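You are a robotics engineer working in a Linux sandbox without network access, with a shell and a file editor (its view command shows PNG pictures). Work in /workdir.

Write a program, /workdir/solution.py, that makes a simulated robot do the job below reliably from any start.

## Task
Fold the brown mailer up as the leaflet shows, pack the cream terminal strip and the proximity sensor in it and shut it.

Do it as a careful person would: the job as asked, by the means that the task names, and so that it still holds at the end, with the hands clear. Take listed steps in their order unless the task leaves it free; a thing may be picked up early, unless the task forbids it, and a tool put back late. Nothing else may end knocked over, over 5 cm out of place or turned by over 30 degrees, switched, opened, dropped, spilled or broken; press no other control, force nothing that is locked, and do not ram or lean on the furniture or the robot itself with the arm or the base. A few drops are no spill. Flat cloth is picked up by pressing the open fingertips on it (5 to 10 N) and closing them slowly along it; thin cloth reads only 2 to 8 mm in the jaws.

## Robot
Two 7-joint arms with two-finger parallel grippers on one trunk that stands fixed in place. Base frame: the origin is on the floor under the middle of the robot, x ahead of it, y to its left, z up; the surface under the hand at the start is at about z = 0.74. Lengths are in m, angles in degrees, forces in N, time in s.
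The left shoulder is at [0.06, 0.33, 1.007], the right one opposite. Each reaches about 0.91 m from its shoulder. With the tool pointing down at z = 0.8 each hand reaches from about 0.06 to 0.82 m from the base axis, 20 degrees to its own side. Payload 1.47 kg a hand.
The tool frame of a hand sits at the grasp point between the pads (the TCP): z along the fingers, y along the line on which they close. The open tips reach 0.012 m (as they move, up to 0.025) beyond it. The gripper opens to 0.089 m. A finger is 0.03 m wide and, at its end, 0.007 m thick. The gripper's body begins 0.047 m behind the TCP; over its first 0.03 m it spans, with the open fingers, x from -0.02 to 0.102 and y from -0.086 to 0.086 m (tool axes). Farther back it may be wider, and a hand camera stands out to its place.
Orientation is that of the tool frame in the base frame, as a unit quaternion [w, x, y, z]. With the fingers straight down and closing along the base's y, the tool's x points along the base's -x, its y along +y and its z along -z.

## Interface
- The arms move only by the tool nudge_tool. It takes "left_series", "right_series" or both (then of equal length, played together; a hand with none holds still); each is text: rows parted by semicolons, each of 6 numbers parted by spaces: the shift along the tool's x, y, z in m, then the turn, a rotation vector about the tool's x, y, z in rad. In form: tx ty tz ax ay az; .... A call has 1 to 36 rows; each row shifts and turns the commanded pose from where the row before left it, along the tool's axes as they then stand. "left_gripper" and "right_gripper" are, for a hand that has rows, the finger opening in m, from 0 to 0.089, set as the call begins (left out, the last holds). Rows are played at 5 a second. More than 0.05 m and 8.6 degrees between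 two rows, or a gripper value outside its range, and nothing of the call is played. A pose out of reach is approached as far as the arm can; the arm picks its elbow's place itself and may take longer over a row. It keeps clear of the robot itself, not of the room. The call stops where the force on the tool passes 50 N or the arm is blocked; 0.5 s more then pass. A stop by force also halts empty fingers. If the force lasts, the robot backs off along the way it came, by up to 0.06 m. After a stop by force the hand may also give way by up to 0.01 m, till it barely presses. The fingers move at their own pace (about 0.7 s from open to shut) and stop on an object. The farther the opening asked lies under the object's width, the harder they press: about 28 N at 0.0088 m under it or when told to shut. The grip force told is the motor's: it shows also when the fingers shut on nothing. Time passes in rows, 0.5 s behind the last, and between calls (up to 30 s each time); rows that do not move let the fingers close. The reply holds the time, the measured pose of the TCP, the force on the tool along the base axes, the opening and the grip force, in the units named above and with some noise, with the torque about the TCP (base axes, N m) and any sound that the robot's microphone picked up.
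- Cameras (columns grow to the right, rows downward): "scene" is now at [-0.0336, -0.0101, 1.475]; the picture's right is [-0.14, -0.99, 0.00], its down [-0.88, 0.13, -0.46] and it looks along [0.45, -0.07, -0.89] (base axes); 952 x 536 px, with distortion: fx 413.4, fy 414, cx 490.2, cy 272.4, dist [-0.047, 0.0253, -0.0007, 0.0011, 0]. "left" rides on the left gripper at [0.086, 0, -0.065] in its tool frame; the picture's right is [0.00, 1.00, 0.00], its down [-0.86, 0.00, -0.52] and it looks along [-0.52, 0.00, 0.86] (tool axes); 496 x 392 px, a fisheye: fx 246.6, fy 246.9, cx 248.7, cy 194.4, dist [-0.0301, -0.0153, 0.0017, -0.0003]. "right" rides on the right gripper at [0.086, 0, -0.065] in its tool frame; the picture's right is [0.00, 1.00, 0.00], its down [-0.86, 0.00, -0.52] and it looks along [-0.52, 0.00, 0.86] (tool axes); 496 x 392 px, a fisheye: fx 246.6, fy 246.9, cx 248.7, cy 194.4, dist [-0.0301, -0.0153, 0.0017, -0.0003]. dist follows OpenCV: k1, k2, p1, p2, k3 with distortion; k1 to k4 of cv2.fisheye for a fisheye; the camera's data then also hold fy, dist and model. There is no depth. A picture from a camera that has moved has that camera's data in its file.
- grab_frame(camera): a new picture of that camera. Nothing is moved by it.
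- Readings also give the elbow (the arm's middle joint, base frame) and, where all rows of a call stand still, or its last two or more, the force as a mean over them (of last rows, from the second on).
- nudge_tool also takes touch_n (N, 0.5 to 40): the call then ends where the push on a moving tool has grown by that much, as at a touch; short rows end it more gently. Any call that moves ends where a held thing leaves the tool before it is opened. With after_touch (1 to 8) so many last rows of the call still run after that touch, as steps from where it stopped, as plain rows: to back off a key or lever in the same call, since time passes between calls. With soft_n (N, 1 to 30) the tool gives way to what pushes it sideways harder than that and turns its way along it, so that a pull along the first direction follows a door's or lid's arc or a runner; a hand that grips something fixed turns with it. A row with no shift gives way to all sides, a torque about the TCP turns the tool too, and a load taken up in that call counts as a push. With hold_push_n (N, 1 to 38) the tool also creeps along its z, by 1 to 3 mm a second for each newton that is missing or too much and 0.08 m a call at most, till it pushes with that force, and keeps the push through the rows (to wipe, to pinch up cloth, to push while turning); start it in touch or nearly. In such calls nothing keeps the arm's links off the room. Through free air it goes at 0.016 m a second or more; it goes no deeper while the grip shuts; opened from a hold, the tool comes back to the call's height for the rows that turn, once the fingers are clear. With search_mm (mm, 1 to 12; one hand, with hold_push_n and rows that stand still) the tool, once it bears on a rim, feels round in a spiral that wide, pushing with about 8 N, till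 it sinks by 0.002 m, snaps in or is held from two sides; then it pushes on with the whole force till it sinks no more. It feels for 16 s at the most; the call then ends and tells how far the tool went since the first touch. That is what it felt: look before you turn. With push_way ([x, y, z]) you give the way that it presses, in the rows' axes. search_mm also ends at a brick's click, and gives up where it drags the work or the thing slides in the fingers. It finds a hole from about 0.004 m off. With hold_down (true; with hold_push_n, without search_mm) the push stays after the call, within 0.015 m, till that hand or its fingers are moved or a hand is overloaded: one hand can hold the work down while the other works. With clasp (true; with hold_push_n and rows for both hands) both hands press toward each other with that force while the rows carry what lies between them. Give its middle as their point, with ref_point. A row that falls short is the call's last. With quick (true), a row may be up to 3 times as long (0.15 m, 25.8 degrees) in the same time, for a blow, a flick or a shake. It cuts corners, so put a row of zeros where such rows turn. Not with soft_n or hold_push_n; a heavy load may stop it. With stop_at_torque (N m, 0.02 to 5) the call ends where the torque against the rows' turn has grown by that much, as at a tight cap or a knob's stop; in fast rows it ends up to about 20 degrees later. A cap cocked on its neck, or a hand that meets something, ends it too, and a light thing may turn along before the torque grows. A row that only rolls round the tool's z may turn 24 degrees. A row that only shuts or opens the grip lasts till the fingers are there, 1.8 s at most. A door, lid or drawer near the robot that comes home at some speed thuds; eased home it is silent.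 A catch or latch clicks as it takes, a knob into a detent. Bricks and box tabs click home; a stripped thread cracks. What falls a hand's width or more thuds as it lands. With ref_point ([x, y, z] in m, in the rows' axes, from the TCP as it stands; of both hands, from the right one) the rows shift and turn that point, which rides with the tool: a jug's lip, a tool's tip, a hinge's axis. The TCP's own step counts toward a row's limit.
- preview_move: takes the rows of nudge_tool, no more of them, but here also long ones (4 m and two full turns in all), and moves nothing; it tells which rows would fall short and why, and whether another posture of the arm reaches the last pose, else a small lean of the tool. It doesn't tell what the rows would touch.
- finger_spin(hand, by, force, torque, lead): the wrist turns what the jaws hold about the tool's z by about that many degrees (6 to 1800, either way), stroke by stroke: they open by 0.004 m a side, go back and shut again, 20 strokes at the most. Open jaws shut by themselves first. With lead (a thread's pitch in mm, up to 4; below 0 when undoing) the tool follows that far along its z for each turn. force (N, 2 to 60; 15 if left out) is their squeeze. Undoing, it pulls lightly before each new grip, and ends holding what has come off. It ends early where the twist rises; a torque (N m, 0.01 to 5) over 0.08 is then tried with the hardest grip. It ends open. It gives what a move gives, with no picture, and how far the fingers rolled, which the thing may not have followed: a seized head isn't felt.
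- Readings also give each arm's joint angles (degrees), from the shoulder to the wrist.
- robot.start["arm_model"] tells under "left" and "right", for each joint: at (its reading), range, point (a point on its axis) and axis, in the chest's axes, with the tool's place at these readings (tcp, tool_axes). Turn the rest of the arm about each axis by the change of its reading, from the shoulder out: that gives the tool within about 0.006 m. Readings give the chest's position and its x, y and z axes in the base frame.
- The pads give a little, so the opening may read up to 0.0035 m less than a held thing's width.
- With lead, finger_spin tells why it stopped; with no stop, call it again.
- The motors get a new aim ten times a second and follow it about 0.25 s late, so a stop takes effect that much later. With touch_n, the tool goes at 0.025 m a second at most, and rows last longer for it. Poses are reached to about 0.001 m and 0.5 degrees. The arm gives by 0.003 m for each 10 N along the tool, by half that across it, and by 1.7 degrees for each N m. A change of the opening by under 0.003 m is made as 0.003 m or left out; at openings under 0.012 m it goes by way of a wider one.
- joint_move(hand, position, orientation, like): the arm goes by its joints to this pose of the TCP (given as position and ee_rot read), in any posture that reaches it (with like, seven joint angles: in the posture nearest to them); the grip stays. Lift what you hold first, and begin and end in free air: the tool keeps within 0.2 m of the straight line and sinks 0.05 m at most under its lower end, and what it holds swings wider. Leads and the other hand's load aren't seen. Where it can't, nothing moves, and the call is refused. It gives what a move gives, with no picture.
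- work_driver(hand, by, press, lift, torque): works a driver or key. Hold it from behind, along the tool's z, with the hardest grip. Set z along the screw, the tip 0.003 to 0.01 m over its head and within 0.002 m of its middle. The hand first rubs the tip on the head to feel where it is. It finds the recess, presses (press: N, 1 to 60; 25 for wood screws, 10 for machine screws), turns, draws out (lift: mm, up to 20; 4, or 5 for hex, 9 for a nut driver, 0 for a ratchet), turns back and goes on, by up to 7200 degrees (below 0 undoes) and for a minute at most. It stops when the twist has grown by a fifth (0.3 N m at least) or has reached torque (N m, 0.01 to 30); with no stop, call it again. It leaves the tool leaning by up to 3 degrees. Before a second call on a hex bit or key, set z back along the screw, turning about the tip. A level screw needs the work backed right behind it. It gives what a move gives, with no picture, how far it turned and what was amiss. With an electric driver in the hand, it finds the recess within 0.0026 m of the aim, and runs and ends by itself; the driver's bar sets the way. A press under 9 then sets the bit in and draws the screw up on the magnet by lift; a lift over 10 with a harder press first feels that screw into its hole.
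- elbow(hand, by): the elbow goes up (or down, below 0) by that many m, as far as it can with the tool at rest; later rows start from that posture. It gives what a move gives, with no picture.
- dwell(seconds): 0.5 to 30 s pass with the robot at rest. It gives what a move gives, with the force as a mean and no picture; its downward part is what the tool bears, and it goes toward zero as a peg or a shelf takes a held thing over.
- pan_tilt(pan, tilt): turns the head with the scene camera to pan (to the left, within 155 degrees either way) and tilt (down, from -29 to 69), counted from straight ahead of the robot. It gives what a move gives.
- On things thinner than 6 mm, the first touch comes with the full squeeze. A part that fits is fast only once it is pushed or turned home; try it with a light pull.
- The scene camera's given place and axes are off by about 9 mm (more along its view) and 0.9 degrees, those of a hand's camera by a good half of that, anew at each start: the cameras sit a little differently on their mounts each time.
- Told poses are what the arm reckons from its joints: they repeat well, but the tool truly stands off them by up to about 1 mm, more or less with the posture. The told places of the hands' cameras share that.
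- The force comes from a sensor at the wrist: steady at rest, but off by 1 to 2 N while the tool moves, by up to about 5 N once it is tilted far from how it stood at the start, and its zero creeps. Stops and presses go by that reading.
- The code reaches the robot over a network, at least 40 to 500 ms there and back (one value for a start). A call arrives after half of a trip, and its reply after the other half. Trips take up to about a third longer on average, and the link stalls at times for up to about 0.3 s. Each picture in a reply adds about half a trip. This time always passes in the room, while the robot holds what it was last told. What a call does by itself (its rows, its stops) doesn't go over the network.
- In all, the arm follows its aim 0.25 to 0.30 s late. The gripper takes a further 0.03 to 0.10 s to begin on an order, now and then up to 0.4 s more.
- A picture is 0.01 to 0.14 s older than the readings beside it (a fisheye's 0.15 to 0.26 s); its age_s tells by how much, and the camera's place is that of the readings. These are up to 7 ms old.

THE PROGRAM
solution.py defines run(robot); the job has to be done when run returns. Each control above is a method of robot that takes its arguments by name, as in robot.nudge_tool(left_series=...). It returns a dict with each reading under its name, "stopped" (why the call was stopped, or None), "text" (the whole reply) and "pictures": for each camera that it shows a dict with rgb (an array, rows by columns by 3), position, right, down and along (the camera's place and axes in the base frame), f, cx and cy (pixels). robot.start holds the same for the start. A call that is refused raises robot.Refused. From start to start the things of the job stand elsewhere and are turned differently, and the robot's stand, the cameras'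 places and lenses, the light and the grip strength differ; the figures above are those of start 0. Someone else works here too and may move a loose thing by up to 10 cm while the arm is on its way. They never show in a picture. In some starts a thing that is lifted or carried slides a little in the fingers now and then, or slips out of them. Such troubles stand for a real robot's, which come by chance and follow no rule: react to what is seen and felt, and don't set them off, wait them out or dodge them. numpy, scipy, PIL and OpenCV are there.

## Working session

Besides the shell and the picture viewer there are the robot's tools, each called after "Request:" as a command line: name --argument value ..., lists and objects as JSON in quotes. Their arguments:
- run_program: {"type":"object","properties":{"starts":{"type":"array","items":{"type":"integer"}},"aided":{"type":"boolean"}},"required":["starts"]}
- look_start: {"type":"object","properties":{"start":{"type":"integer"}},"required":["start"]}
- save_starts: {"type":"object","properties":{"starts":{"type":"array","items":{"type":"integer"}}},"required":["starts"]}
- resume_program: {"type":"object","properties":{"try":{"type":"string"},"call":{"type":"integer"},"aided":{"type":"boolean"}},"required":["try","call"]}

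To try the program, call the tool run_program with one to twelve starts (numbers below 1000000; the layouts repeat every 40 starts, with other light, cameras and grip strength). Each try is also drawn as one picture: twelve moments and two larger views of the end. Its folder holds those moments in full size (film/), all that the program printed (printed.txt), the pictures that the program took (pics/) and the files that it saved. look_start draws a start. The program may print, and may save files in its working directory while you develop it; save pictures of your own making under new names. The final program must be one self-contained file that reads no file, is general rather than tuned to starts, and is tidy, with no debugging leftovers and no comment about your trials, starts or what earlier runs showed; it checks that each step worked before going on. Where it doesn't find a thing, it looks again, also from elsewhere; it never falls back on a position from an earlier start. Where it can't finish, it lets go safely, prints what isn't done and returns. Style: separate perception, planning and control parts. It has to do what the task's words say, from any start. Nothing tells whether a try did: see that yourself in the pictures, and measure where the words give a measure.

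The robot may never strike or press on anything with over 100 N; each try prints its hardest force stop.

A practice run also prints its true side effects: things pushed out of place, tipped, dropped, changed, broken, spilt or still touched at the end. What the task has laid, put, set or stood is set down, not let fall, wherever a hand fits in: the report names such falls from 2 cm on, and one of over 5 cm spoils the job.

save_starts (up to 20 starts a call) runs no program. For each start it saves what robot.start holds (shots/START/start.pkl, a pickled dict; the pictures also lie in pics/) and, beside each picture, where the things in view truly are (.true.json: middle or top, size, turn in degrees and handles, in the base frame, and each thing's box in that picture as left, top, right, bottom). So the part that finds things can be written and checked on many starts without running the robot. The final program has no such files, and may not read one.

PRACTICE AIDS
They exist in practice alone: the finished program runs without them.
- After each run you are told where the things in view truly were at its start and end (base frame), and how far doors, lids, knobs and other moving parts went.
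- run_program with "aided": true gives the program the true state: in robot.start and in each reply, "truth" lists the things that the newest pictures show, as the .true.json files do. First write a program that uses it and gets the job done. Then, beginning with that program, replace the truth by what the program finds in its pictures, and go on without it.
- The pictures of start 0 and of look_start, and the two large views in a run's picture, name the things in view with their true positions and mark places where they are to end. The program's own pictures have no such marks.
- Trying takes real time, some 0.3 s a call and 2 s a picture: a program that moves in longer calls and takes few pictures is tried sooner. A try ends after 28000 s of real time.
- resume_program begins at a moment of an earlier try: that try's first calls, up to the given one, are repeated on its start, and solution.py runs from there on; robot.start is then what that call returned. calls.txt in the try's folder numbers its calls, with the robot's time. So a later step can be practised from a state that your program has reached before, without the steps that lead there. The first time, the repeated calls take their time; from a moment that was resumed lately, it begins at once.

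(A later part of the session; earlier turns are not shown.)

```bash
cd /workdir; cat src/e_postures.py src/f_control.py; cat src/[a-z]_*.py > /tmp/cur.py; diff dev/final_v2.py /tmp/cur.py
```

```text
# ======================================================================================
# Planning: where to work, and the postures of the arms
# ======================================================================================

EDGE_MARGIN = 38


def choose_work_place(table, mailer):
    """A place for the mailer in easy reach, with room for its flaps, for the hands and for the drag there.

    The arms are alike, not mirrored, and share the work best with the mailer turned a little to the left.
    """
    def area_within(points, frame, boxes):
        return np.any([within(points, frame, *box) for box in boxes], axis=0).sum() * WORKSPACE.cell ** 2

    def cost(place):
        drag = [blend(mailer.frame, place.frame, share) for share in (0.25, 0.5, 0.75)]
        swept = sum(area_within(table.low, frame, [(64, 232), (100, 146)]) for frame in drag)
        crowded = (area_within(table.low, place.frame, [(75, 245), (135, 190)])
                   + area_within(table.tall, place.frame, [(215, 170), (110, 330)]))
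        cramped = area_within(table.tall, place.frame, [(245, 200), (110, 470)])
        awkward = ((place.x - 475) / 35) ** 2 + (place.y / 90) ** 2 + ((place.yaw - 6 - place.y / 50) / 3) ** 2
        return awkward + swept / 200 + crowded / 100 + cramped / 3000

    first = max(410, table.edge + EDGE_MARGIN + HALF_DEPTH)
    places = product(first + np.arange(0, 110, 12), range(-180, 181, 15), (0, 3, 6, 9))
    return min((Mailer(*place) for place in places), key=cost)


ARM_RADII = np.array([60, 60, 62, 55, 50, 50, 55, 48, 45, 50, 42, 28])
HEAD_POST = (-70.0, 0.0, 40.0)


def fold_margin(joints):
    """How much farther the elbow can fold before the wrist meets the upper arm, whose housing bulges to one side."""
    upper, fore = cos_sin(np.maximum(joints[:, [2, 4]], 0))[1].T ** 2
    return 180 - upper * (12 + 11 * fore) - joints[:, 3]


class Arm:
    """An arm's kinematics, for many postures at once."""

    def __init__(self, start, side):
        model = start["arm_model"][NAME[side]]
        chest = pose_of(1000 * np.array(start["chest position"]), np.array(start["chest axes"]).T)
        axes = np.array(model["axis"]) @ chest[:3, :3].T
        self.zero, self.limits = np.array(model["at"]), np.array(model["range"])
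        self.points = apply(chest, 1000 * np.array(model["point"]))
        self.axes = axes / np.linalg.norm(axes, axis=1, keepdims=True)
        tool_axes = Rotation.from_matrix(np.array(model["tool_axes"]).T).as_matrix()
        self.tool = chest @ pose_of(1000 * np.array(model["tcp"]), tool_axes)

    def chain(self, joints):
        """The tool's position and rotation, and the point and axis of each joint."""
        rotation, shift, points, axes = np.tile(np.eye(3), (len(joints), 1, 1)), 0, [], []
        for point, axis, change in zip(self.points, self.axes, np.radians(joints - self.zero).T):
            points.append(rotation @ point + shift)
            axes.append(rotation @ axis)
            rotation = rotation @ Rotation.from_rotvec(np.outer(change, axis)).as_matrix()
            shift = points[-1] - rotation @ point
        return rotation @ self.tool[:3, 3] + shift, rotation @ self.tool[:3, :3], np.stack(points, 1), np.stack(axes, 1)

    def solve(self, joints, pose, rounds):
        """Moves postures to a pose by the least turn of the joints, as the robot does; also gives their miss."""
        for left in range(rounds, -1, -1):
            position, rotation, points, axes = self.chain(joints)
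            miss = np.c_[pose[..., :3, 3] - position, 300 * rotvec(pose[..., :3, :3] @ rotation.transpose(0, 2, 1))]
            if not left:
                return joints, np.linalg.norm(miss, axis=1)
            effect = np.concatenate([np.cross(axes, position[:, None] - points), 300 * axes], axis=2)
            damped = effect.transpose(0, 2, 1) @ effect + 20 * np.eye(6)
            change = np.degrees(effect @ np.linalg.solve(damped, miss[..., None]))[..., 0]
            change /= np.maximum(1, abs(change).max(axis=1, keepdims=True) / 20)
            joints = np.clip(joints + change, *self.limits.T)

    def postures(self, pose):
        """A spread of the postures that reach a pose without the upper arm twisted round."""
        seeds = [(shoulder, 20, twist, 100, forearm, 70, roll) for shoulder in range(-90, 91, 30)
                 for twist in (-70, -25, 25, 70) for forearm in (-60, 60) for roll in (-110, 0, 110)]
        joints, miss = self.solve(np.array(seeds, float), pose, 25)
        joints = joints[(miss < 1) & (abs(joints[:, 2]) < 85)]
        return joints[np.unique(np.round(joints / 25), axis=0, return_index=True)[1]]

    def balls(self, joints):
        """The middles of the balls, of ARM_RADII, that stand for the arm from the upper arm to the camera."""
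        position, rotation, points, axes = self.chain(joints)
        shoulder, upper, elbow, wrist = points[:, 0], points[:, 2], points[:, 3], points[:, 4]
        fore = wrist + axes[:, 4] * ((elbow - wrist) * axes[:, 4]).sum(axis=1, keepdims=True)
        hand = [position + rotation @ spot for spot in ((0, 0, -247), (0, 0, -175), (0, 0, -100), (0, 0, -35), (88, 0, -82))]
        return np.stack([(shoulder + upper) / 2, upper, elbow, 0.8 * fore + 0.2 * wrist, 0.55 * fore + 0.45 * wrist,
                         0.3 * fore + 0.7 * wrist, wrist, *hand], axis=1)


@dataclass(frozen=True)
class Option:
    """A way, with the arm's posture at home as it sets out and its posture at work, before it leaves."""
    cost: float
    way: dict
    at_home: np.ndarray
    at_work: np.ndarray


def least_cost(options):
    return min((option.cost for option in options), default=np.inf)


class Planner:
    """Chooses among ways, and the posture in which to begin one, by following them through in thought."""

    def __init__(self, start):
        self.arms = {side: Arm(start, side) for side in NAME}
        self.room, self.middle = (-650.0, 650.0), 0.0
        posts = [((*arm.points[0, :2], 68.0), TABLE_Z + 290) for arm in self.arms.values()] + [(HEAD_POST, TABLE_Z + 760)]
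        self.body = np.array([(x, y, z, radius) for (x, y, radius), top in posts for z in np.arange(TABLE_Z, top, 55)])

    def home(self, side, rotation):
        """The hand's pose out at its own side, where the arm can change its posture freely."""
        y = np.clip(side * max(300, side * self.middle + 390), self.room[0] + 240, self.room[1] - 240)
        return pose_of((*((410, y) + 120 * rotation[:2, 2]), TABLE_Z + 320), rotation)

    def balls(self, side, joints):
        """The balls (x, y, z, radius) that stand for an arm in one posture."""
        return np.c_[self.arms[side].balls(joints[None])[0], ARM_RADII]

    def wants(self, side, joints, other):
        """How much too near postures come to the body, the other arm, the table and its ends, and the joints' limits."""
        arm = self.arms[side]
        balls = arm.balls(joints)

        def clearance(things, first):
            distance = np.linalg.norm(balls[:, first:, None] - things[:, :3], axis=3)
            return (distance - ARM_RADII[first:, None] - things[:, 3]).min(axis=(1, 2))

        low, high = self.room
        inside = (np.minimum(balls[..., 1] - low, high - balls[..., 1]) - ARM_RADII).min(axis=1)
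        height = (balls[:, :7, 2] - ARM_RADII[:7]).min(axis=1) - TABLE_Z
        margin = np.minimum(joints - arm.limits[:, 0], arm.limits[:, 1] - joints).min(axis=1)
        return np.c_[(50 - clearance(self.body, 2)) / 25, (45 - clearance(self.balls(-side, other), 0)) / 12,
                     (40 - inside) / 20, (150 - height) / 50, (20 - margin) / 8,
                     (45 - joints[:, 3]) / 15, (25 - joints[:, 5]) / 15, (8 - fold_margin(joints)) / 3]

    def strain(self, side, joints, other):
        return (np.maximum(self.wants(side, joints, other), 0) ** 2).sum(axis=1)

    def stages(self, side, start, joints, count):
        """Even stages from start to each of several postures, with the tool on a straight line: poses, postures, misses."""
        arm, shares = self.arms[side], np.linspace(0, 1, count + 1)[:, None, None]
        between = (start + shares * (joints - start)).reshape(-1, 7)
        position, rotation = arm.chain(between)[:2]
        first, *_, last = position.reshape(count + 1, -1, 3)
        poses = np.tile(np.eye(4), (len(between), 1, 1))
        poses[:, :3, :3], poses[:, :3, 3] = rotation, (first + shares * (last - first)).reshape(-1, 3)
        return poses, *arm.solve(between, poses, 4)

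    def swing(self, side, start, joints, other):
        """The cost of going by the joints from start to each of several postures."""
        _, stages, miss = self.stages(side, start, joints, 8)
        strain = (self.strain(side, stages, other) + miss / 4).reshape(-1, len(joints))
        return strain.max(axis=0) - strain[0] + np.linalg.norm(joints - start, axis=1) / 1000

    def follow(self, side, joints, start, poses, other, exacting):
        """Takes several postures from the pose start through others: their worst strain, their travel, their ends.

        On an exacting leg the wrist has to stay well bent, because near straight the tool strays from its way.
        """
        worst, travel = np.zeros((2, len(joints)))
        for pose in densify(start, poses, 28, 7):
            moved, miss = self.arms[side].solve(joints, pose, 3)
            travel += np.linalg.norm(moved - joints, axis=1)
            joints = moved
            straight = exacting * (np.maximum(22 - joints[:, 5], 0) / 7) ** 2
            worst = np.maximum(worst, self.strain(side, joints, other) + straight + 2 * miss)
        return worst, travel, joints

    def options(self, side, ways, frame, start, others):
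        """The options for going one of the ways from the posture start, best first; earlier ways are liked better.

        others tells how the other arm stands, from which leg on; None names the way out from home.
        The arm never takes up a posture exactly, so each counts as the worst of itself and two neighbours.
        """
        arm, found = self.arms[side], []
        for number, way in enumerate(ways):
            legs = {name: [frame @ pose for pose in leg] for name, leg in way.items()}
            poses = sum(legs.values(), [])
            pose, other = self.home(side, poses[0][:3, :3]), others[None]
            at_home = arm.postures(pose)
            if not len(at_home):
                continue
            at_work = joints = arm.solve(np.vstack([at_home + (off, 0, 0, 0, 0, 0, 0) for off in (0, -8, 8)]), pose, 3)[0]
            costs, worst = np.tile(self.swing(side, start, at_home, other), 3) + number / 2, 0
            for name, leg in {**legs, "home": [self.home(side, poses[-1][:3, :3])]}.items():
                other, at_work = others.get(name, other), joints if name == "leave" else at_work
                strain, travel, joints = self.follow(side, joints, pose, leg, other, name in EXACTING)
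                costs, worst, pose = costs + travel / 600, np.maximum(worst, strain), leg[-1]
            costs = (costs + worst).reshape(3, -1).max(axis=0)
            found += [Option(cost, way, *postures) for cost, *postures in zip(costs, at_home, at_work)]
        return sorted(found, key=lambda option: option.cost)

    def making_room(self, side, options, ways, frame, other):
        """The best of a holding hand's options, ranked together with what the other hand has to do beside it."""
        def cost(holding, parked):
            return least_cost(self.options(-side, ways, frame, other, {None: holding, UNHELD: parked}))

        ranked, unhindered = [], options and cost(options[0].at_home, options[0].at_home)
        for option in options[:10]:
            if option.cost + unhindered + 1.5 < least_cost(ranked):
                ranked.append(replace(option, cost=option.cost + cost(option.at_work, option.at_home)))
        return sorted(ranked, key=lambda option: option.cost)


# ======================================================================================
# Control
# ======================================================================================

ROWS_A_CALL = 36


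class Rig:
    """Turns poses into the robot's calls and keeps its latest readings."""

    def __init__(self, robot):
        self.robot, self.readings, self.clicks = robot, robot.start, 0
        self.aims = {side: self.pose(side) for side in NAME}

    def read(self, side, name):
        return np.array(self.readings[f"{NAME[side]}_{name}"])

    def pose(self, side):
        w, x, y, z = self.read(side, "ee_rot")
        return pose_of(1000 * self.read(side, "position"), Rotation.from_quat([x, y, z, w]).as_matrix())

    def opening(self, side):
        return 1000 * float(self.read(side, "opening"))

    def force(self, side):
        return self.read(side, "wrist_force")

    def joints(self, side):
        return self.read(side, "joint angles")

    def call(self, control, **arguments):
        """Runs one of the robot's controls and gives why it stopped, or None."""
        try:
            self.readings = getattr(self.robot, control)(**arguments)
        except self.robot.Refused as refusal:
            raise Failed(f"the robot refused {control}: {refusal}") from refusal
        self.clicks += sum(line.count("click") for line in self.readings["text"].splitlines() if line.startswith("heard"))
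        return self.readings["stopped"]

    def picture(self, camera):
        return self.robot.grab_frame(camera=camera)["pictures"][camera]

    def wait(self, seconds):
        self.call("dwell", seconds=seconds)

    def settle(self, side):
        """Reckons further rows from where the tool is measured to be."""
        self.aims[side] = self.pose(side)

    def play(self, side, poses, grip=None, **options):
        """Plays one row for each pose and gives why the hand stopped, or None."""
        if grip is not None:
            options[f"{NAME[side]}_gripper"] = grip / 1000
        for first in range(0, len(poses), ROWS_A_CALL):
            part = poses[first:first + ROWS_A_CALL]
            steps = [np.linalg.solve(before, after) for before, after in zip([self.aims[side]] + part, part)]
            rows = [" ".join(f"{value:.6f}" for value in (*step[:3, 3] / 1000, *rotvec(step[:3, :3]))) for step in steps]
            stopped = self.call("nudge_tool", **{f"{NAME[side]}_series": "; ".join(rows)}, **options)
            self.aims[side] = part[-1]
            if "out of reach" in self.readings["text"]:
                stopped = stopped or (gap(self.pose(side), part[-1])[0] > 10 and "the pose is out of reach")
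                self.settle(side)
            if stopped:
                self.settle(side)
                return stopped
        return None

    def move(self, side, poses, grip=None, step=20.0, turn_step=6.0):
        """Goes through poses. A flap that leaves the open jaws is no reason to stop."""
        way = densify(self.aims[side], poses, step, turn_step)
        for _ in range(3):
            stopped = self.play(side, way, grip)
            if not stopped:
                return
            if "left the tool" not in stopped:
                break
            nearest = int(np.argmin([sum(gap(self.aims[side], pose)) for pose in way]))
            way = densify(self.aims[side], way[nearest:], step + 1, turn_step + 1)
        raise Failed(f"the {NAME[side]} hand was held up: {stopped}")

    def grip(self, side, opening):
        self.play(side, [self.aims[side]] * 2, opening)

    def touch(self, side, poses, force, step=2.5):
        """Goes gently through poses till the push has grown by force; tells whether it did."""
        return bool(self.play(side, densify(self.aims[side], poses, step, 3), touch_n=force))

    def push(self, side, poses, force, way, **options):
        """Plays rows while the tool keeps up a push along a way given in the base frame."""
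        along = self.aims[side][:3, :3].T @ way / np.linalg.norm(way)
        return self.play(side, poses, hold_push_n=float(force), push_way=along.tolist(), **options)

    def press_down(self, side, force):
        """Keeps pressing down where the tool is, while the other hand works."""
        self.push(side, [self.aims[side]] * 5, force, (0, 0, -1), hold_down=True)
        self.settle(side)

    def swing(self, side, pose, joints):
        """Goes to a pose by the joints, into the posture nearest to the one given."""
        x, y, z, w = Rotation.from_matrix(pose[:3, :3]).as_quat().tolist()
        stopped = self.call("joint_move", hand=NAME[side], position=(pose[:3, 3] / 1000).tolist(),
                            orientation=[w, x, y, z], like=joints.tolist())
        self.settle(side)
        if stopped:
            raise Failed(f"the {NAME[side]} arm was held up: {stopped}")


class Trip:
    """A hand on a way, which is laid out in a frame."""

    def __init__(self, rig, side, way, frame):
        self.rig, self.side, self.way, self.frame = rig, side, way, frame

    def poses(self, *legs):
        return [self.frame @ pose for leg in legs for pose in self.way[leg]]

    def go(self, *legs, **options):
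        self.rig.move(self.side, self.poses(*legs), **options)

    def grip(self, opening):
        """Sets the jaws and gives the opening that they come to."""
        self.rig.grip(self.side, opening)
        return self.rig.opening(self.side)

    def touch(self, leg, force):
        """Feels along a leg; gives how far above its end the touch came, or None."""
        poses = self.poses(leg)
        if self.rig.touch(self.side, poses, force):
            return self.rig.pose(self.side)[2, 3] - poses[-1][2, 3]
        return None
739a740
> EXACTING = ("over", "roll")
741a743
> ROUND_THE_SPRUNG_WALL = ((125, 162, 55), (120, 90, 55), (96, 94, 55), (78, 110, 55), (45, 107, 40))
746,747c748,752
< def ways_to_roll_in(side):
<     """Raises a side wall from below, rolls its inner wall in between the jaws and presses it home."""
---
> def ways_to_roll_in(side, sprung=False):
>     """Raises a side wall from below, rolls its inner wall in between the jaws and presses it home.
> 
>     A wall that has been up and has sprung back half way is caught with the jaws wide open.
>     """
756,760c761,767
<         return {"approach": [tip(255, 100, 55), tip(255, 48, 55)],
<                 "under": [tip(196, 44, 55), tip(192, 52, 55)],
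<                 "raise": [tip(172, 77, 55), tip(140, 98, 50)],
<                 "over": [tip(y, z, lean, ROLL_IN[0][0]) for y, z, lean in OVER_THE_WALL],
<                 "roll": [tip(y, z, lean, opening) for opening, y, z, lean in ROLL_IN],
---
>         over = [tip(*place, ROLL_IN[0][0]) for place in OVER_THE_WALL]
>         if sprung:
>             legs = {"catch": [tip(*place, FULL_OPENING) for place in ROUND_THE_SPRUNG_WALL], "over": over[-2:]}
>         else:
>             legs = {"approach": [tip(255, 100, 55), tip(255, 48, 55)], "under": [tip(196, 44, 55), tip(192, 52, 55)],
>                     "raise": [tip(172, 77, 55), tip(140, 98, 50)], "over": over}
>         return {**legs, "roll": [tip(y, z, lean, opening) for opening, y, z, lean in ROLL_IN],
814c821
<         aside = pose_of((-15, side * 195, 0), rz(180 * (place is None))) @ grasp_of(part)
---
>         aside = pose_of((3, side * 195, 0), rz(180 * (place is None))) @ grasp_of(part)
913c920,923
<     """A place for the mailer in easy reach, with room for its flaps, for the hands and for the drag there."""
---
>     """A place for the mailer in easy reach, with room for its flaps, for the hands and for the drag there.
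> 
>     The arms are alike, not mirrored, and share the work best with the mailer turned a little to the left.
>     """
923c933
<         awkward = ((place.x - 475) / 35) ** 2 + (place.y / 90) ** 2 + ((place.yaw - place.y / 25) / 5) ** 2
---
>         awkward = ((place.x - 475) / 35) ** 2 + (place.y / 90) ** 2 + ((place.yaw - 6 - place.y / 50) / 3) ** 2
927c937
<     places = product(first + np.arange(0, 110, 12), range(-180, 181, 15), (-6, 0, 6))
---
>     places = product(first + np.arange(0, 110, 12), range(-180, 181, 15), (0, 3, 6, 9))
1062,1063c1072,1076
<     def follow(self, side, joints, start, poses, other):
<         """Takes several postures from the pose start through others: their worst strain, their travel, their ends."""
---
>     def follow(self, side, joints, start, poses, other, exacting):
>         """Takes several postures from the pose start through others: their worst strain, their travel, their ends.
> 
>         On an exacting leg the wrist has to stay well bent, because near straight the tool strays from its way.
>         """
1069c1082,1083
<             worst = np.maximum(worst, self.strain(side, joints, other) + 2 * miss)
---
>             straight = exacting * (np.maximum(22 - joints[:, 5], 0) / 7) ** 2
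>             worst = np.maximum(worst, self.strain(side, joints, other) + straight + 2 * miss)
1090c1104
<                 strain, travel, joints = self.follow(side, joints, pose, leg, other)
---
>                 strain, travel, joints = self.follow(side, joints, pose, leg, other, name in EXACTING)
1540,1543c1554,1556
<     def roll_in(self, side, holder):
<         """Raises a side wall, rolls its inner wall in and presses it; tells whether its tabs clicked home."""
<         rig, level, clicks = self.rig, self.rig.aims[holder.side], self.rig.clicks
<         trip = self.set_out(side, ways_to_roll_in(side), 0)
---
>     def raise_side_wall(self, trip, holder):
>         """The holding hand tips the mailer, so that the other gets under the flat wall."""
>         level = np.linalg.solve(trip.frame, self.rig.aims[holder.side])
1546,1547c1559
<             pose = np.linalg.solve(trip.frame, level)
<             rig.move(holder.side, [trip.frame @ rolled(holder.side, pose, angle) for angle in angles])
---
>             self.rig.move(holder.side, [trip.frame @ rolled(holder.side, level, angle) for angle in angles])
1553a1566,1569
> 
>     def turn_inner_wall(self, trip):
>         """Straddles a raised side wall and closes the jaws over it; the hand has to keep to its way."""
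>         rig, side = self.rig, trip.side
1558a1575,1593
>             if opening > 20 and gap(rig.pose(side), pose)[0] > 6:
>                 raise Failed(f"the {NAME[side]} hand strays from its way")
> 
>     def roll_in(self, side, holder, sprung):
>         """Raises a side wall, rolls its inner wall in and presses it; tells whether its tabs clicked home."""
>         rig, clicks = self.rig, self.rig.clicks
>         trip = self.set_out(side, ways_to_roll_in(side, sprung), FULL_OPENING if sprung else 0)
>         if sprung:
>             rig.move(side, trip.poses("catch")[:1], step=30)
>             trip.go("catch", step=8)
>         else:
>             self.raise_side_wall(trip, holder)
>         try:
>             self.turn_inner_wall(trip)
>         except Failed:
>             rig.settle(side)
>             trip.grip(ROLL_IN[0][0])
>             self.withdraw(side)
>             return False
1571,1572c1606,1613
<         name = NAME[side]
<         if not any(self.roll_in(side, holder) for _ in range(TRIES)):
---
>         name, sprung = NAME[side], False
>         half_up = self.mailer.folded({f"{name} outer": 48, f"{name} top": 58, f"{name} inner": 25})
>         for _ in range(TRIES):
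>             if self.roll_in(side, holder, sprung):
>                 break
>             view = self.look("scene")
>             sprung = self.sight.agreement(view, half_up) > self.sight.agreement(view, self.mailer)
>         else:
1632c1673
<     def reach_for(self, part, foot):
---
>     def reach_for(self, part, foot, confirmed):
1636a1678
>         A place that two searches have confirmed holds good even if the hand's camera cannot make the part out.
1655a1698,1699
>         if foot is None and confirmed:
>             return trip
1720a1765
>         foot = None
1723c1768
<             inside = part in self.packed
---
>             inside, former = part in self.packed, foot
1729c1774
<             trip = self.reach_for(part, foot)
---
>             trip = self.reach_for(part, foot, former is not None and gap(former, foot)[0] < 10)
```

```bash
cd /workdir; cat dev/v3.py; python3 dev/v3.py 058; ls runs | tail -30; ls runs/063_start165 runs/063_start165/*/ | head -80; cat dev/roll_probe.py; cat runs/063_start165/printed.txt | cut -c1-300 | tail -40
```

```text
import sys,glob,cv2,numpy as np
tiles=[]
for d in sorted(glob.glob(f'runs/{sys.argv[1]}_start*'),key=lambda d:int(d.split('start')[1])):
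    hands=sorted(f for f in glob.glob(d+'/pics/*.png') if 'scene' not in f)
    a=cv2.imread(hands[-5])[20:300,108:388]; b=cv2.imread(hands[-1]); b=cv2.resize(b[30:330,98:398],(280,280))
    t=np.hstack([a,b]); t=(255*(t/255)**.7).astype(np.uint8); t=cv2.resize(t,None,fx=.9,fy=.9,interpolation=cv2.INTER_AREA)
    cv2.putText(t,d.split('start')[1],(5,20),0,.7,(0,255,255),2); tiles.append(t)
while len(tiles)%3: tiles.append(tiles[0]*0)
cv2.imwrite('/tmp/v.png',np.vstack([np.hstack(tiles[i:i+3]) for i in range(0,len(tiles),3)]))
056_start79
057_start120
057_start123
057_start126
057_start129
057_start132
057_start135
057_start137
057_start141
057_start144
057_start147
057_start151
057_start158
058_start161
058_start162
058_start164
058_start165
058_start167
058_start168
058_start170
058_start171
058_start173
058_start176
058_start189
058_start191
059_start165
060_start165
061_start176
062_start165
063_start165
runs/063_start165:
calls.txt
film
film.png
pics
printed.txt
solution.py

runs/063_start165/film/:
00_634s.png
01_634s.png
02_663s.png
03_663s.png
04_700s.png
05_700s.png
06_718s.png
07_718s.png
08_757s.png
09_757s.png
10_763s.png
11_763s.png

runs/063_start165/pics/:
262_scene.json
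262_scene.png
282_scene.json
282_scene.png

import pickle,base64,types
def run(robot):
    np.set_printoptions(suppress=True, precision=1, linewidth=200)
    robot.start.update({k:v for k,v in pickle.loads(base64.b64decode(b'gASVWwcAAAAAAAB9lCiMCWFybV9tb2RlbJR9lCiMBGxlZnSUfZQojAJhdJRdlChHQCZHrhR64UhHQDKR64UeuFJHQDtcKPXCj1xHQFZKPXCj1wpHwCGKPXCj1wpHQFKcKPXCj1xHwGGI9cKPXClljAVyYW5nZZRdlChdlChHwGXgAAAAAABHQGXgAAAAAABlXZQoR8BdAAAAAAAAR0BdgAAAAAAAZV2UKEfAZeAAAAAAAEdAZeAAAAAAAGVdlChHwAgAAAAAAABHQGagAAAAAABlXZQoR8Bl4AAAAAAAR0Bl4AAAAAAAZV2UKEfAV8AAAAAAAEdAZkAAAAAAAGVdlChHwGXgAAAAAABHQGXgAAAAAABlZYwFcG9pbnSUXZQoXZQoRz+uuFHrhR64Rz/VHrhR64UfRwAAAAAAAAAAZV2UKEc/rrhR64UeuEc/1R64UeuFH0cAAAAAAAAAAGVdlChHP8NnoPkJa7pHP9P3ztkWhytHP9HF1jiGWUtlXZQoRz/IW8AaNuLrRz/R6D5CWu5jRz/Q01qFh5PeZV2UKEc/3e7L+xW1dEc/sLeANG3F1kc/z08NhE0BO2VdlChHP93uy/sVtXRHP7C3gDRtxdZHP89PDYRNATtlXZQoRz/g1qFh5PdmRz+RTjvNNahYRz/C4UeuFHrhZWWMBGF4aXOUXZQoXZQoRwAAAAAAAAAARwAAAAAAAAAAR7/wAAAAAAAAZV2UKEc/yLeANG3F1kc/72X9itq59UcAAAAAAAAAAGVdlChHv9QAAAAAAABHP6987ZFocrBHv+5VMmF8G9plXZQoRz/jKwIMSbpeRz/pMY/FBIFvR7/CvTw2ETQFZV2UKEe/57zTWoWHlEc/46kqMFUyYUc/0TWoWHk92WVdlChHP+RqfvnbItFHP+ikqMFUyYZHP0BiTdLxqfxlXZQoRz8qNuLrHEMtR79G8AaNuLrHRz/wAAAAAAAAZWWMBnNsaWRlc5RdlCiJiYmJiYmJZYwDdGNwlF2UKEc/4NahYeT3Zkc/kWhysCDEnEe/YtdzGPxQSGWMCXRvb2xfYXhlc5RdlChdlChHv/AAAAAAAABHv1bwBo24usdHPyo24uscQy1lXZQoR79W8AaNuLrHRz/wAAAAAAAARz9G8AaNuLrHZV2UKEe/Kjbi6xxDLUc/RvAGjbi6x0e/8AAAAAAAAGVldYwFcmlnaHSUfZQoaAVdlChHwE+ij1wo9cNHwC6AAAAAAABHP9rhR64UeuFHQF4VHrhR64VHP8MzMzMzMzNHQFK3Cj1wo9dHQF1JmZmZmZplaAddlChdlChHwGXgAAAAAABHQGXgAAAAAABlXZQoR8BdAAAAAAAAR0BdgAAAAAAAZV2UKEfAZeAAAAAAAEdAZeAAAAAAAGVdlChHwAgAAAAAAABHQGagAAAAAABlXZQoR8Bl4AAAAAAAR0Bl4AAAAAAAZV2UKEfAV8AAAAAAAEdAZkAAAAAAAGVdlChHwGXgAAAAAABHQGXgAAAAAABlZWgQXZQoXZQoRz+uuFHrhR64R7/VHrhR64UfRwAAAAAAAAAAZV2UKEc/rrhR64UeuEe/1R64UeuFH0cAAAAAAAAAAGVdlChHP5noPkJa7mNHv9C3gDRtxdZHP9IXwb2lEZ1lXZQoRz+o1P3ztkWiR7/TmmtQsPJ8Rz/S+dsi0OVgZV2UKEc/yrAgxJul40e/48rAgxJumEc/0g+QlruYyGVdlChHP8qwIMSbpeNHv+PKwIMSbphHP9IPkJa7mMhlXZQoRz/PIS13MY/FR7/l9Vmz0HyFRz/Ht+kP+XJHZWVoGV2UKF2UKEcAAAAAAAAAAEcAAAAAAAAAAEc/8AAAAAAAAGVdlChHP+yURnOB19xHP9zJhfBvaURHAAAAAAAAAABlXZQoR7++SOinHeabRz/OETQE6kqMRz/u36Q/5ckdZV2UKEc/7HoPkJa7mUc/3TC+De0ojUe/XyEtdzGPxWVdlChHP9wnUlRgqmVHv+uBBiTdLxtHv9CnHeaa1CxlXZQoRz/sfVZs9B8hRz/dJul41P30Rz9DqSowVTJhZV2UKEc/UgW8AaNuL0e/RvAGjbi6x0e/8AAAAAAAAGVlaCJdlCiJiYmJiYmJZWgkXZQoRz/PJHRTjvNNR7/l9itq59VnRz+iLQ5WBBi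TZWgmXZQoXZQoR7/wAAAAAAAARz9Nfb9If8uSR79SBbwBo24vZV2UKEc/TX2/SH/Lkkc/8AAAAAAAAEe/RvAGjbi6x2VdlChHP1IFvAGjbi9Hv0bwBo24usdHv/AAAAAAAABlZXV1jA5jaGVzdCBwb3NpdGlvbpRdlChHAAAAAAAAAABHgAAAAAAAAABHP/AcQyylenhljApjaGVzdCBheGVzlF2UKF2UKEc/8AAAAAAAAEc/Ojbi6xxDLUcAAAAAAAAAAGVdlChHvzo24uscQy1HP/AAAAAAAABHAAAAAAAAAABlXZQoRwAAAAAAAAAARwAAAAAAAAAARz/wAAAAAAAAZWV1Lg==')).items() if k not in robot.start})
    j=Job(robot); rig=j.rig; rig.wait(0.5); side=RIGHT; ways=ways_to_roll_in(side)
    frame=rig.pose(side)@np.linalg.inv(ways[1]['over'][-1])
    j.mailer=Mailer(frame[0,3],frame[1,3],np.degrees(np.arctan2(frame[1,0],frame[0,0]))); j.planner.room=(-668,756); j.planner.middle=-60
    trip=Trip(rig,side,ways[1],j.mailer.frame); holder=types.SimpleNamespace(side=LEFT)
    call=Rig.call
    def spy(self,control,**a):
        r=call(self,control,**a); f=np.linalg.norm(self.force(RIGHT))
        if r or f>8: print('   ',control,r and r[:60],'f %.0f'%f,self.joints(RIGHT))
        return r
    Rig.call=spy
    try:
        for (opening,*_),pose in zip(ROLL_IN,trip.poses('roll')):
            rig.move(side,[pose],opening,step=4)
            if opening>20 and gap(rig.pose(side),pose)[0]>6: raise Failed('strays at %d'%opening)
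    except Failed as f:
        print(f); rig.settle(side); trip.grip(ROLL_IN[0][0]); j.withdraw(side)
    j.mailer=j.mailer.folded({**UPRIGHT,'lid':0,**{f'{n} {k}':90 for n in NAME.values() for k in('front ear','back ear')},**{'left '+k:90 for k in('outer','top','inner')}})
    half=j.mailer.folded({'right outer':48,'right top':58,'right inner':25})
    for i in range(2):
        v=j.look('scene'); print('agreement flat %.2f sprung %.2f'%(j.sight.agreement(v,j.mailer),j.sight.agreement(v,half)))
        o=j.options(side,ways_to_roll_in(side,True),j.mailer.frame)[0]; print('cost',o.cost,o.at_home,o.at_work)
        ok=j.roll_in(side,holder,True); print('clicked',ok)
        if ok: break
strays at 42
agreement flat 0.74 sprung 0.83
cost 6.79761213415394 [-96.3 -29.9  52.1 128.8  65.6 110.5 132.6] [-58.6 -53.8  88.  143.   67.8  53.2 164.8]
    nudge_tool None f 8 [-65.  -34.7  89.7 145.9  80.9  45.6 147.6]
    nudge_tool None f 9 [-67.5 -36.   94.3 145.3  82.8  43.9 147.5]
    nudge_tool None f 11 [-66.3 -39.9  95.6 143.9  78.4  43.3 153.6]
    nudge_tool None f 21 [-66.  -41.3  95.9 143.3  76.7  43.5 155.6]
    nudge_tool stopped in row 9 (right hand): the held thing left the tool; f 1 [-49.4 -45.8  65.3 137.3  54.6  63.4 169.9]
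clicked False
agreement flat 0.58 sprung 0.67
cost 6.189326408608839 [-96.3 -29.9  52.1 128.8  65.6 110.5 132.6] [-58.6 -53.8  88.  143.   67.8  53.2 164.8]
    nudge_tool None f 9 [-67.7 -38.9  96.2 144.   80.4  43.1 151.6]
clicked False
```

View /tmp/v.png

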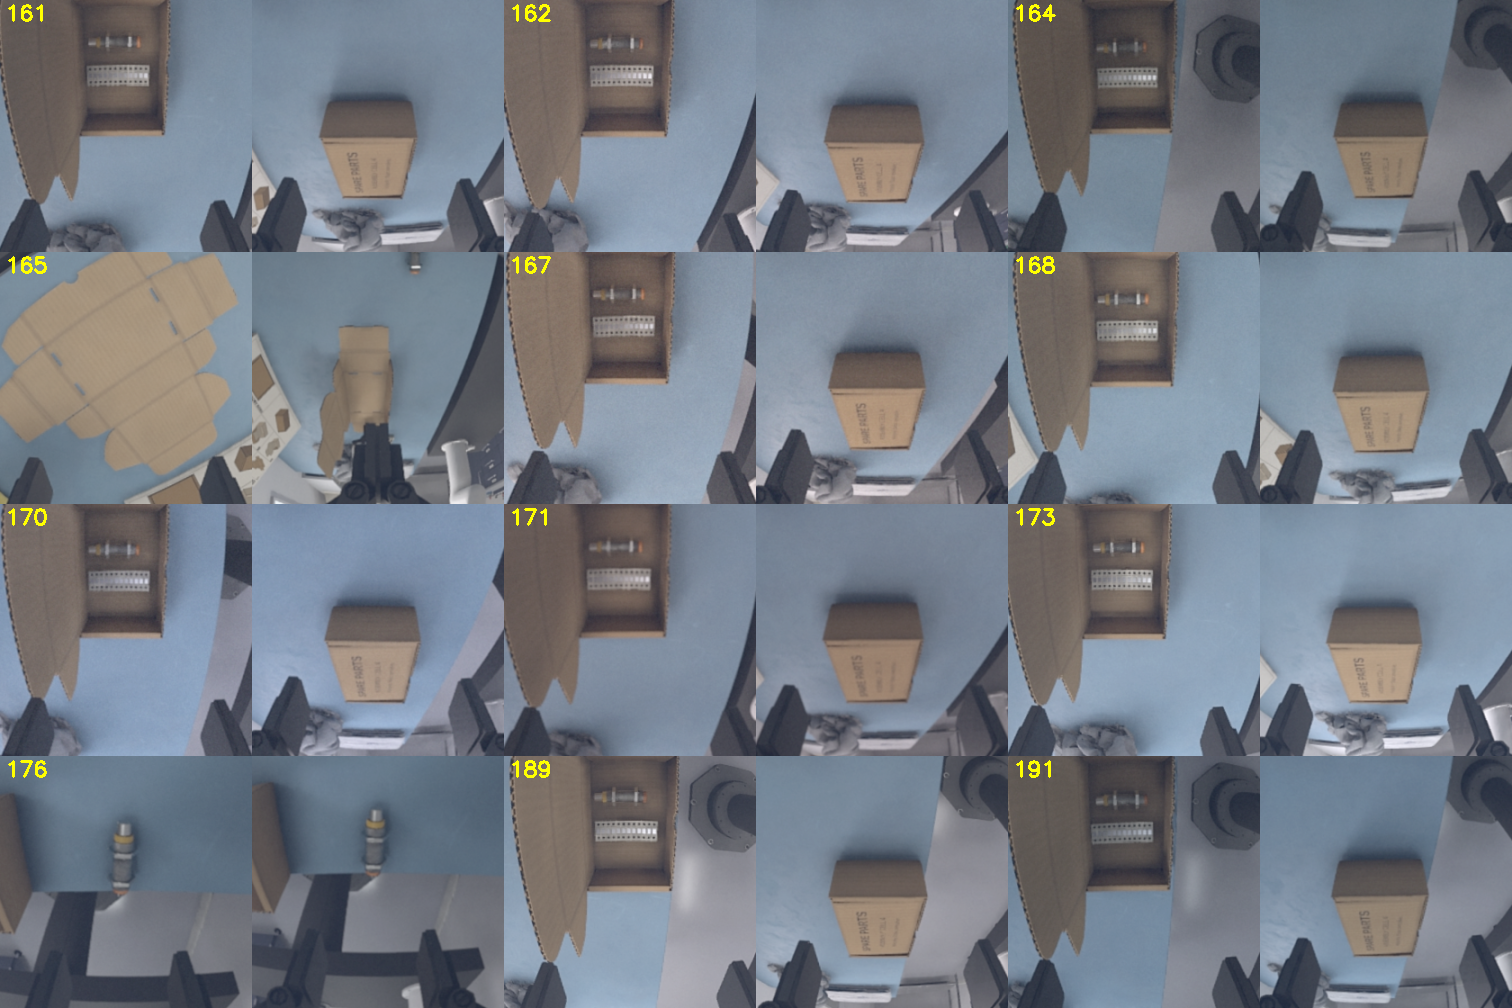

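View /workdir/runs/063_start165/film.png

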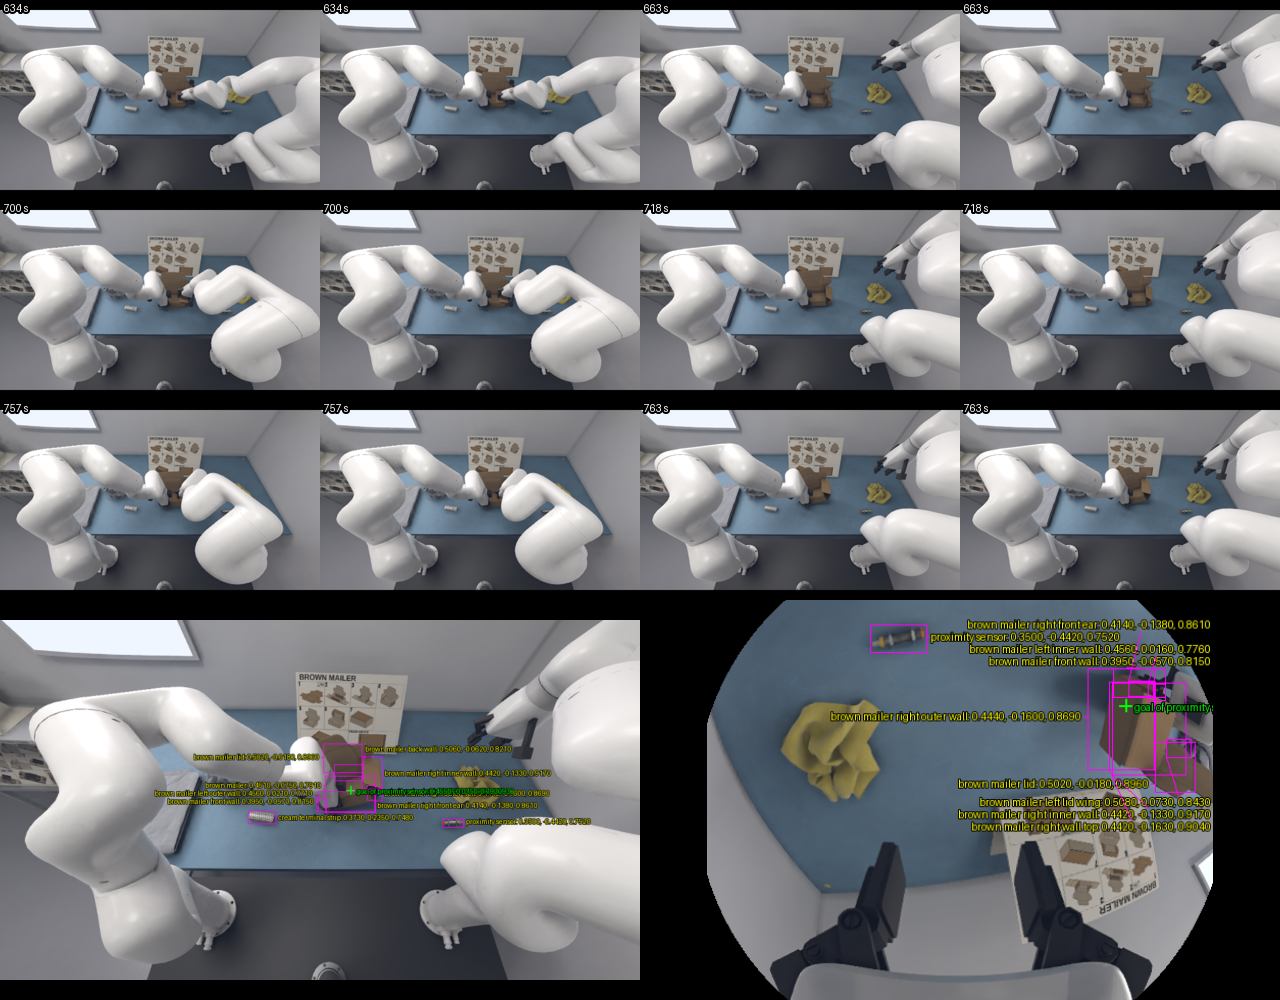

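```bash
cd /workdir; python3 - <<'E'
import cv2,numpy as np
t=[]
for f in ['runs/063_start165/pics/262_scene.png','runs/063_start165/pics/282_scene.png']:
    a=cv2.imread(f); t.append(cv2.resize(a[100:340,400:720],None,fx=2.2,fy=2.2,interpolation=cv2.INTER_CUBIC))
u=[]
for f in ['00_634s','02_663s','06_718s']:
    a=cv2.imread(f'runs/063_start165/film/{f}.png'); h,w=a.shape[:2]; print(a.shape)
    u.append(cv2.resize(a[int(h*.25):int(h*.65),int(w*.42):int(w*.72)],(469,352),interpolation=cv2.INTER_CUBIC))
u=np.hstack(u); t=np.hstack(t)
cv2.imwrite('/tmp/v.png',np.vstack([t[:,:u.shape[1]],u]))
E
cut -c1-140 runs/063_start165/calls.txt | sed -n 205,300p | awk '{print $1,$2,$3,$4,$5,$6}' | paste - - - - | column -t | head -30
```

```text
(400, 640, 3)
(400, 640, 3)
(400, 640, 3)bash: column: command not found
```

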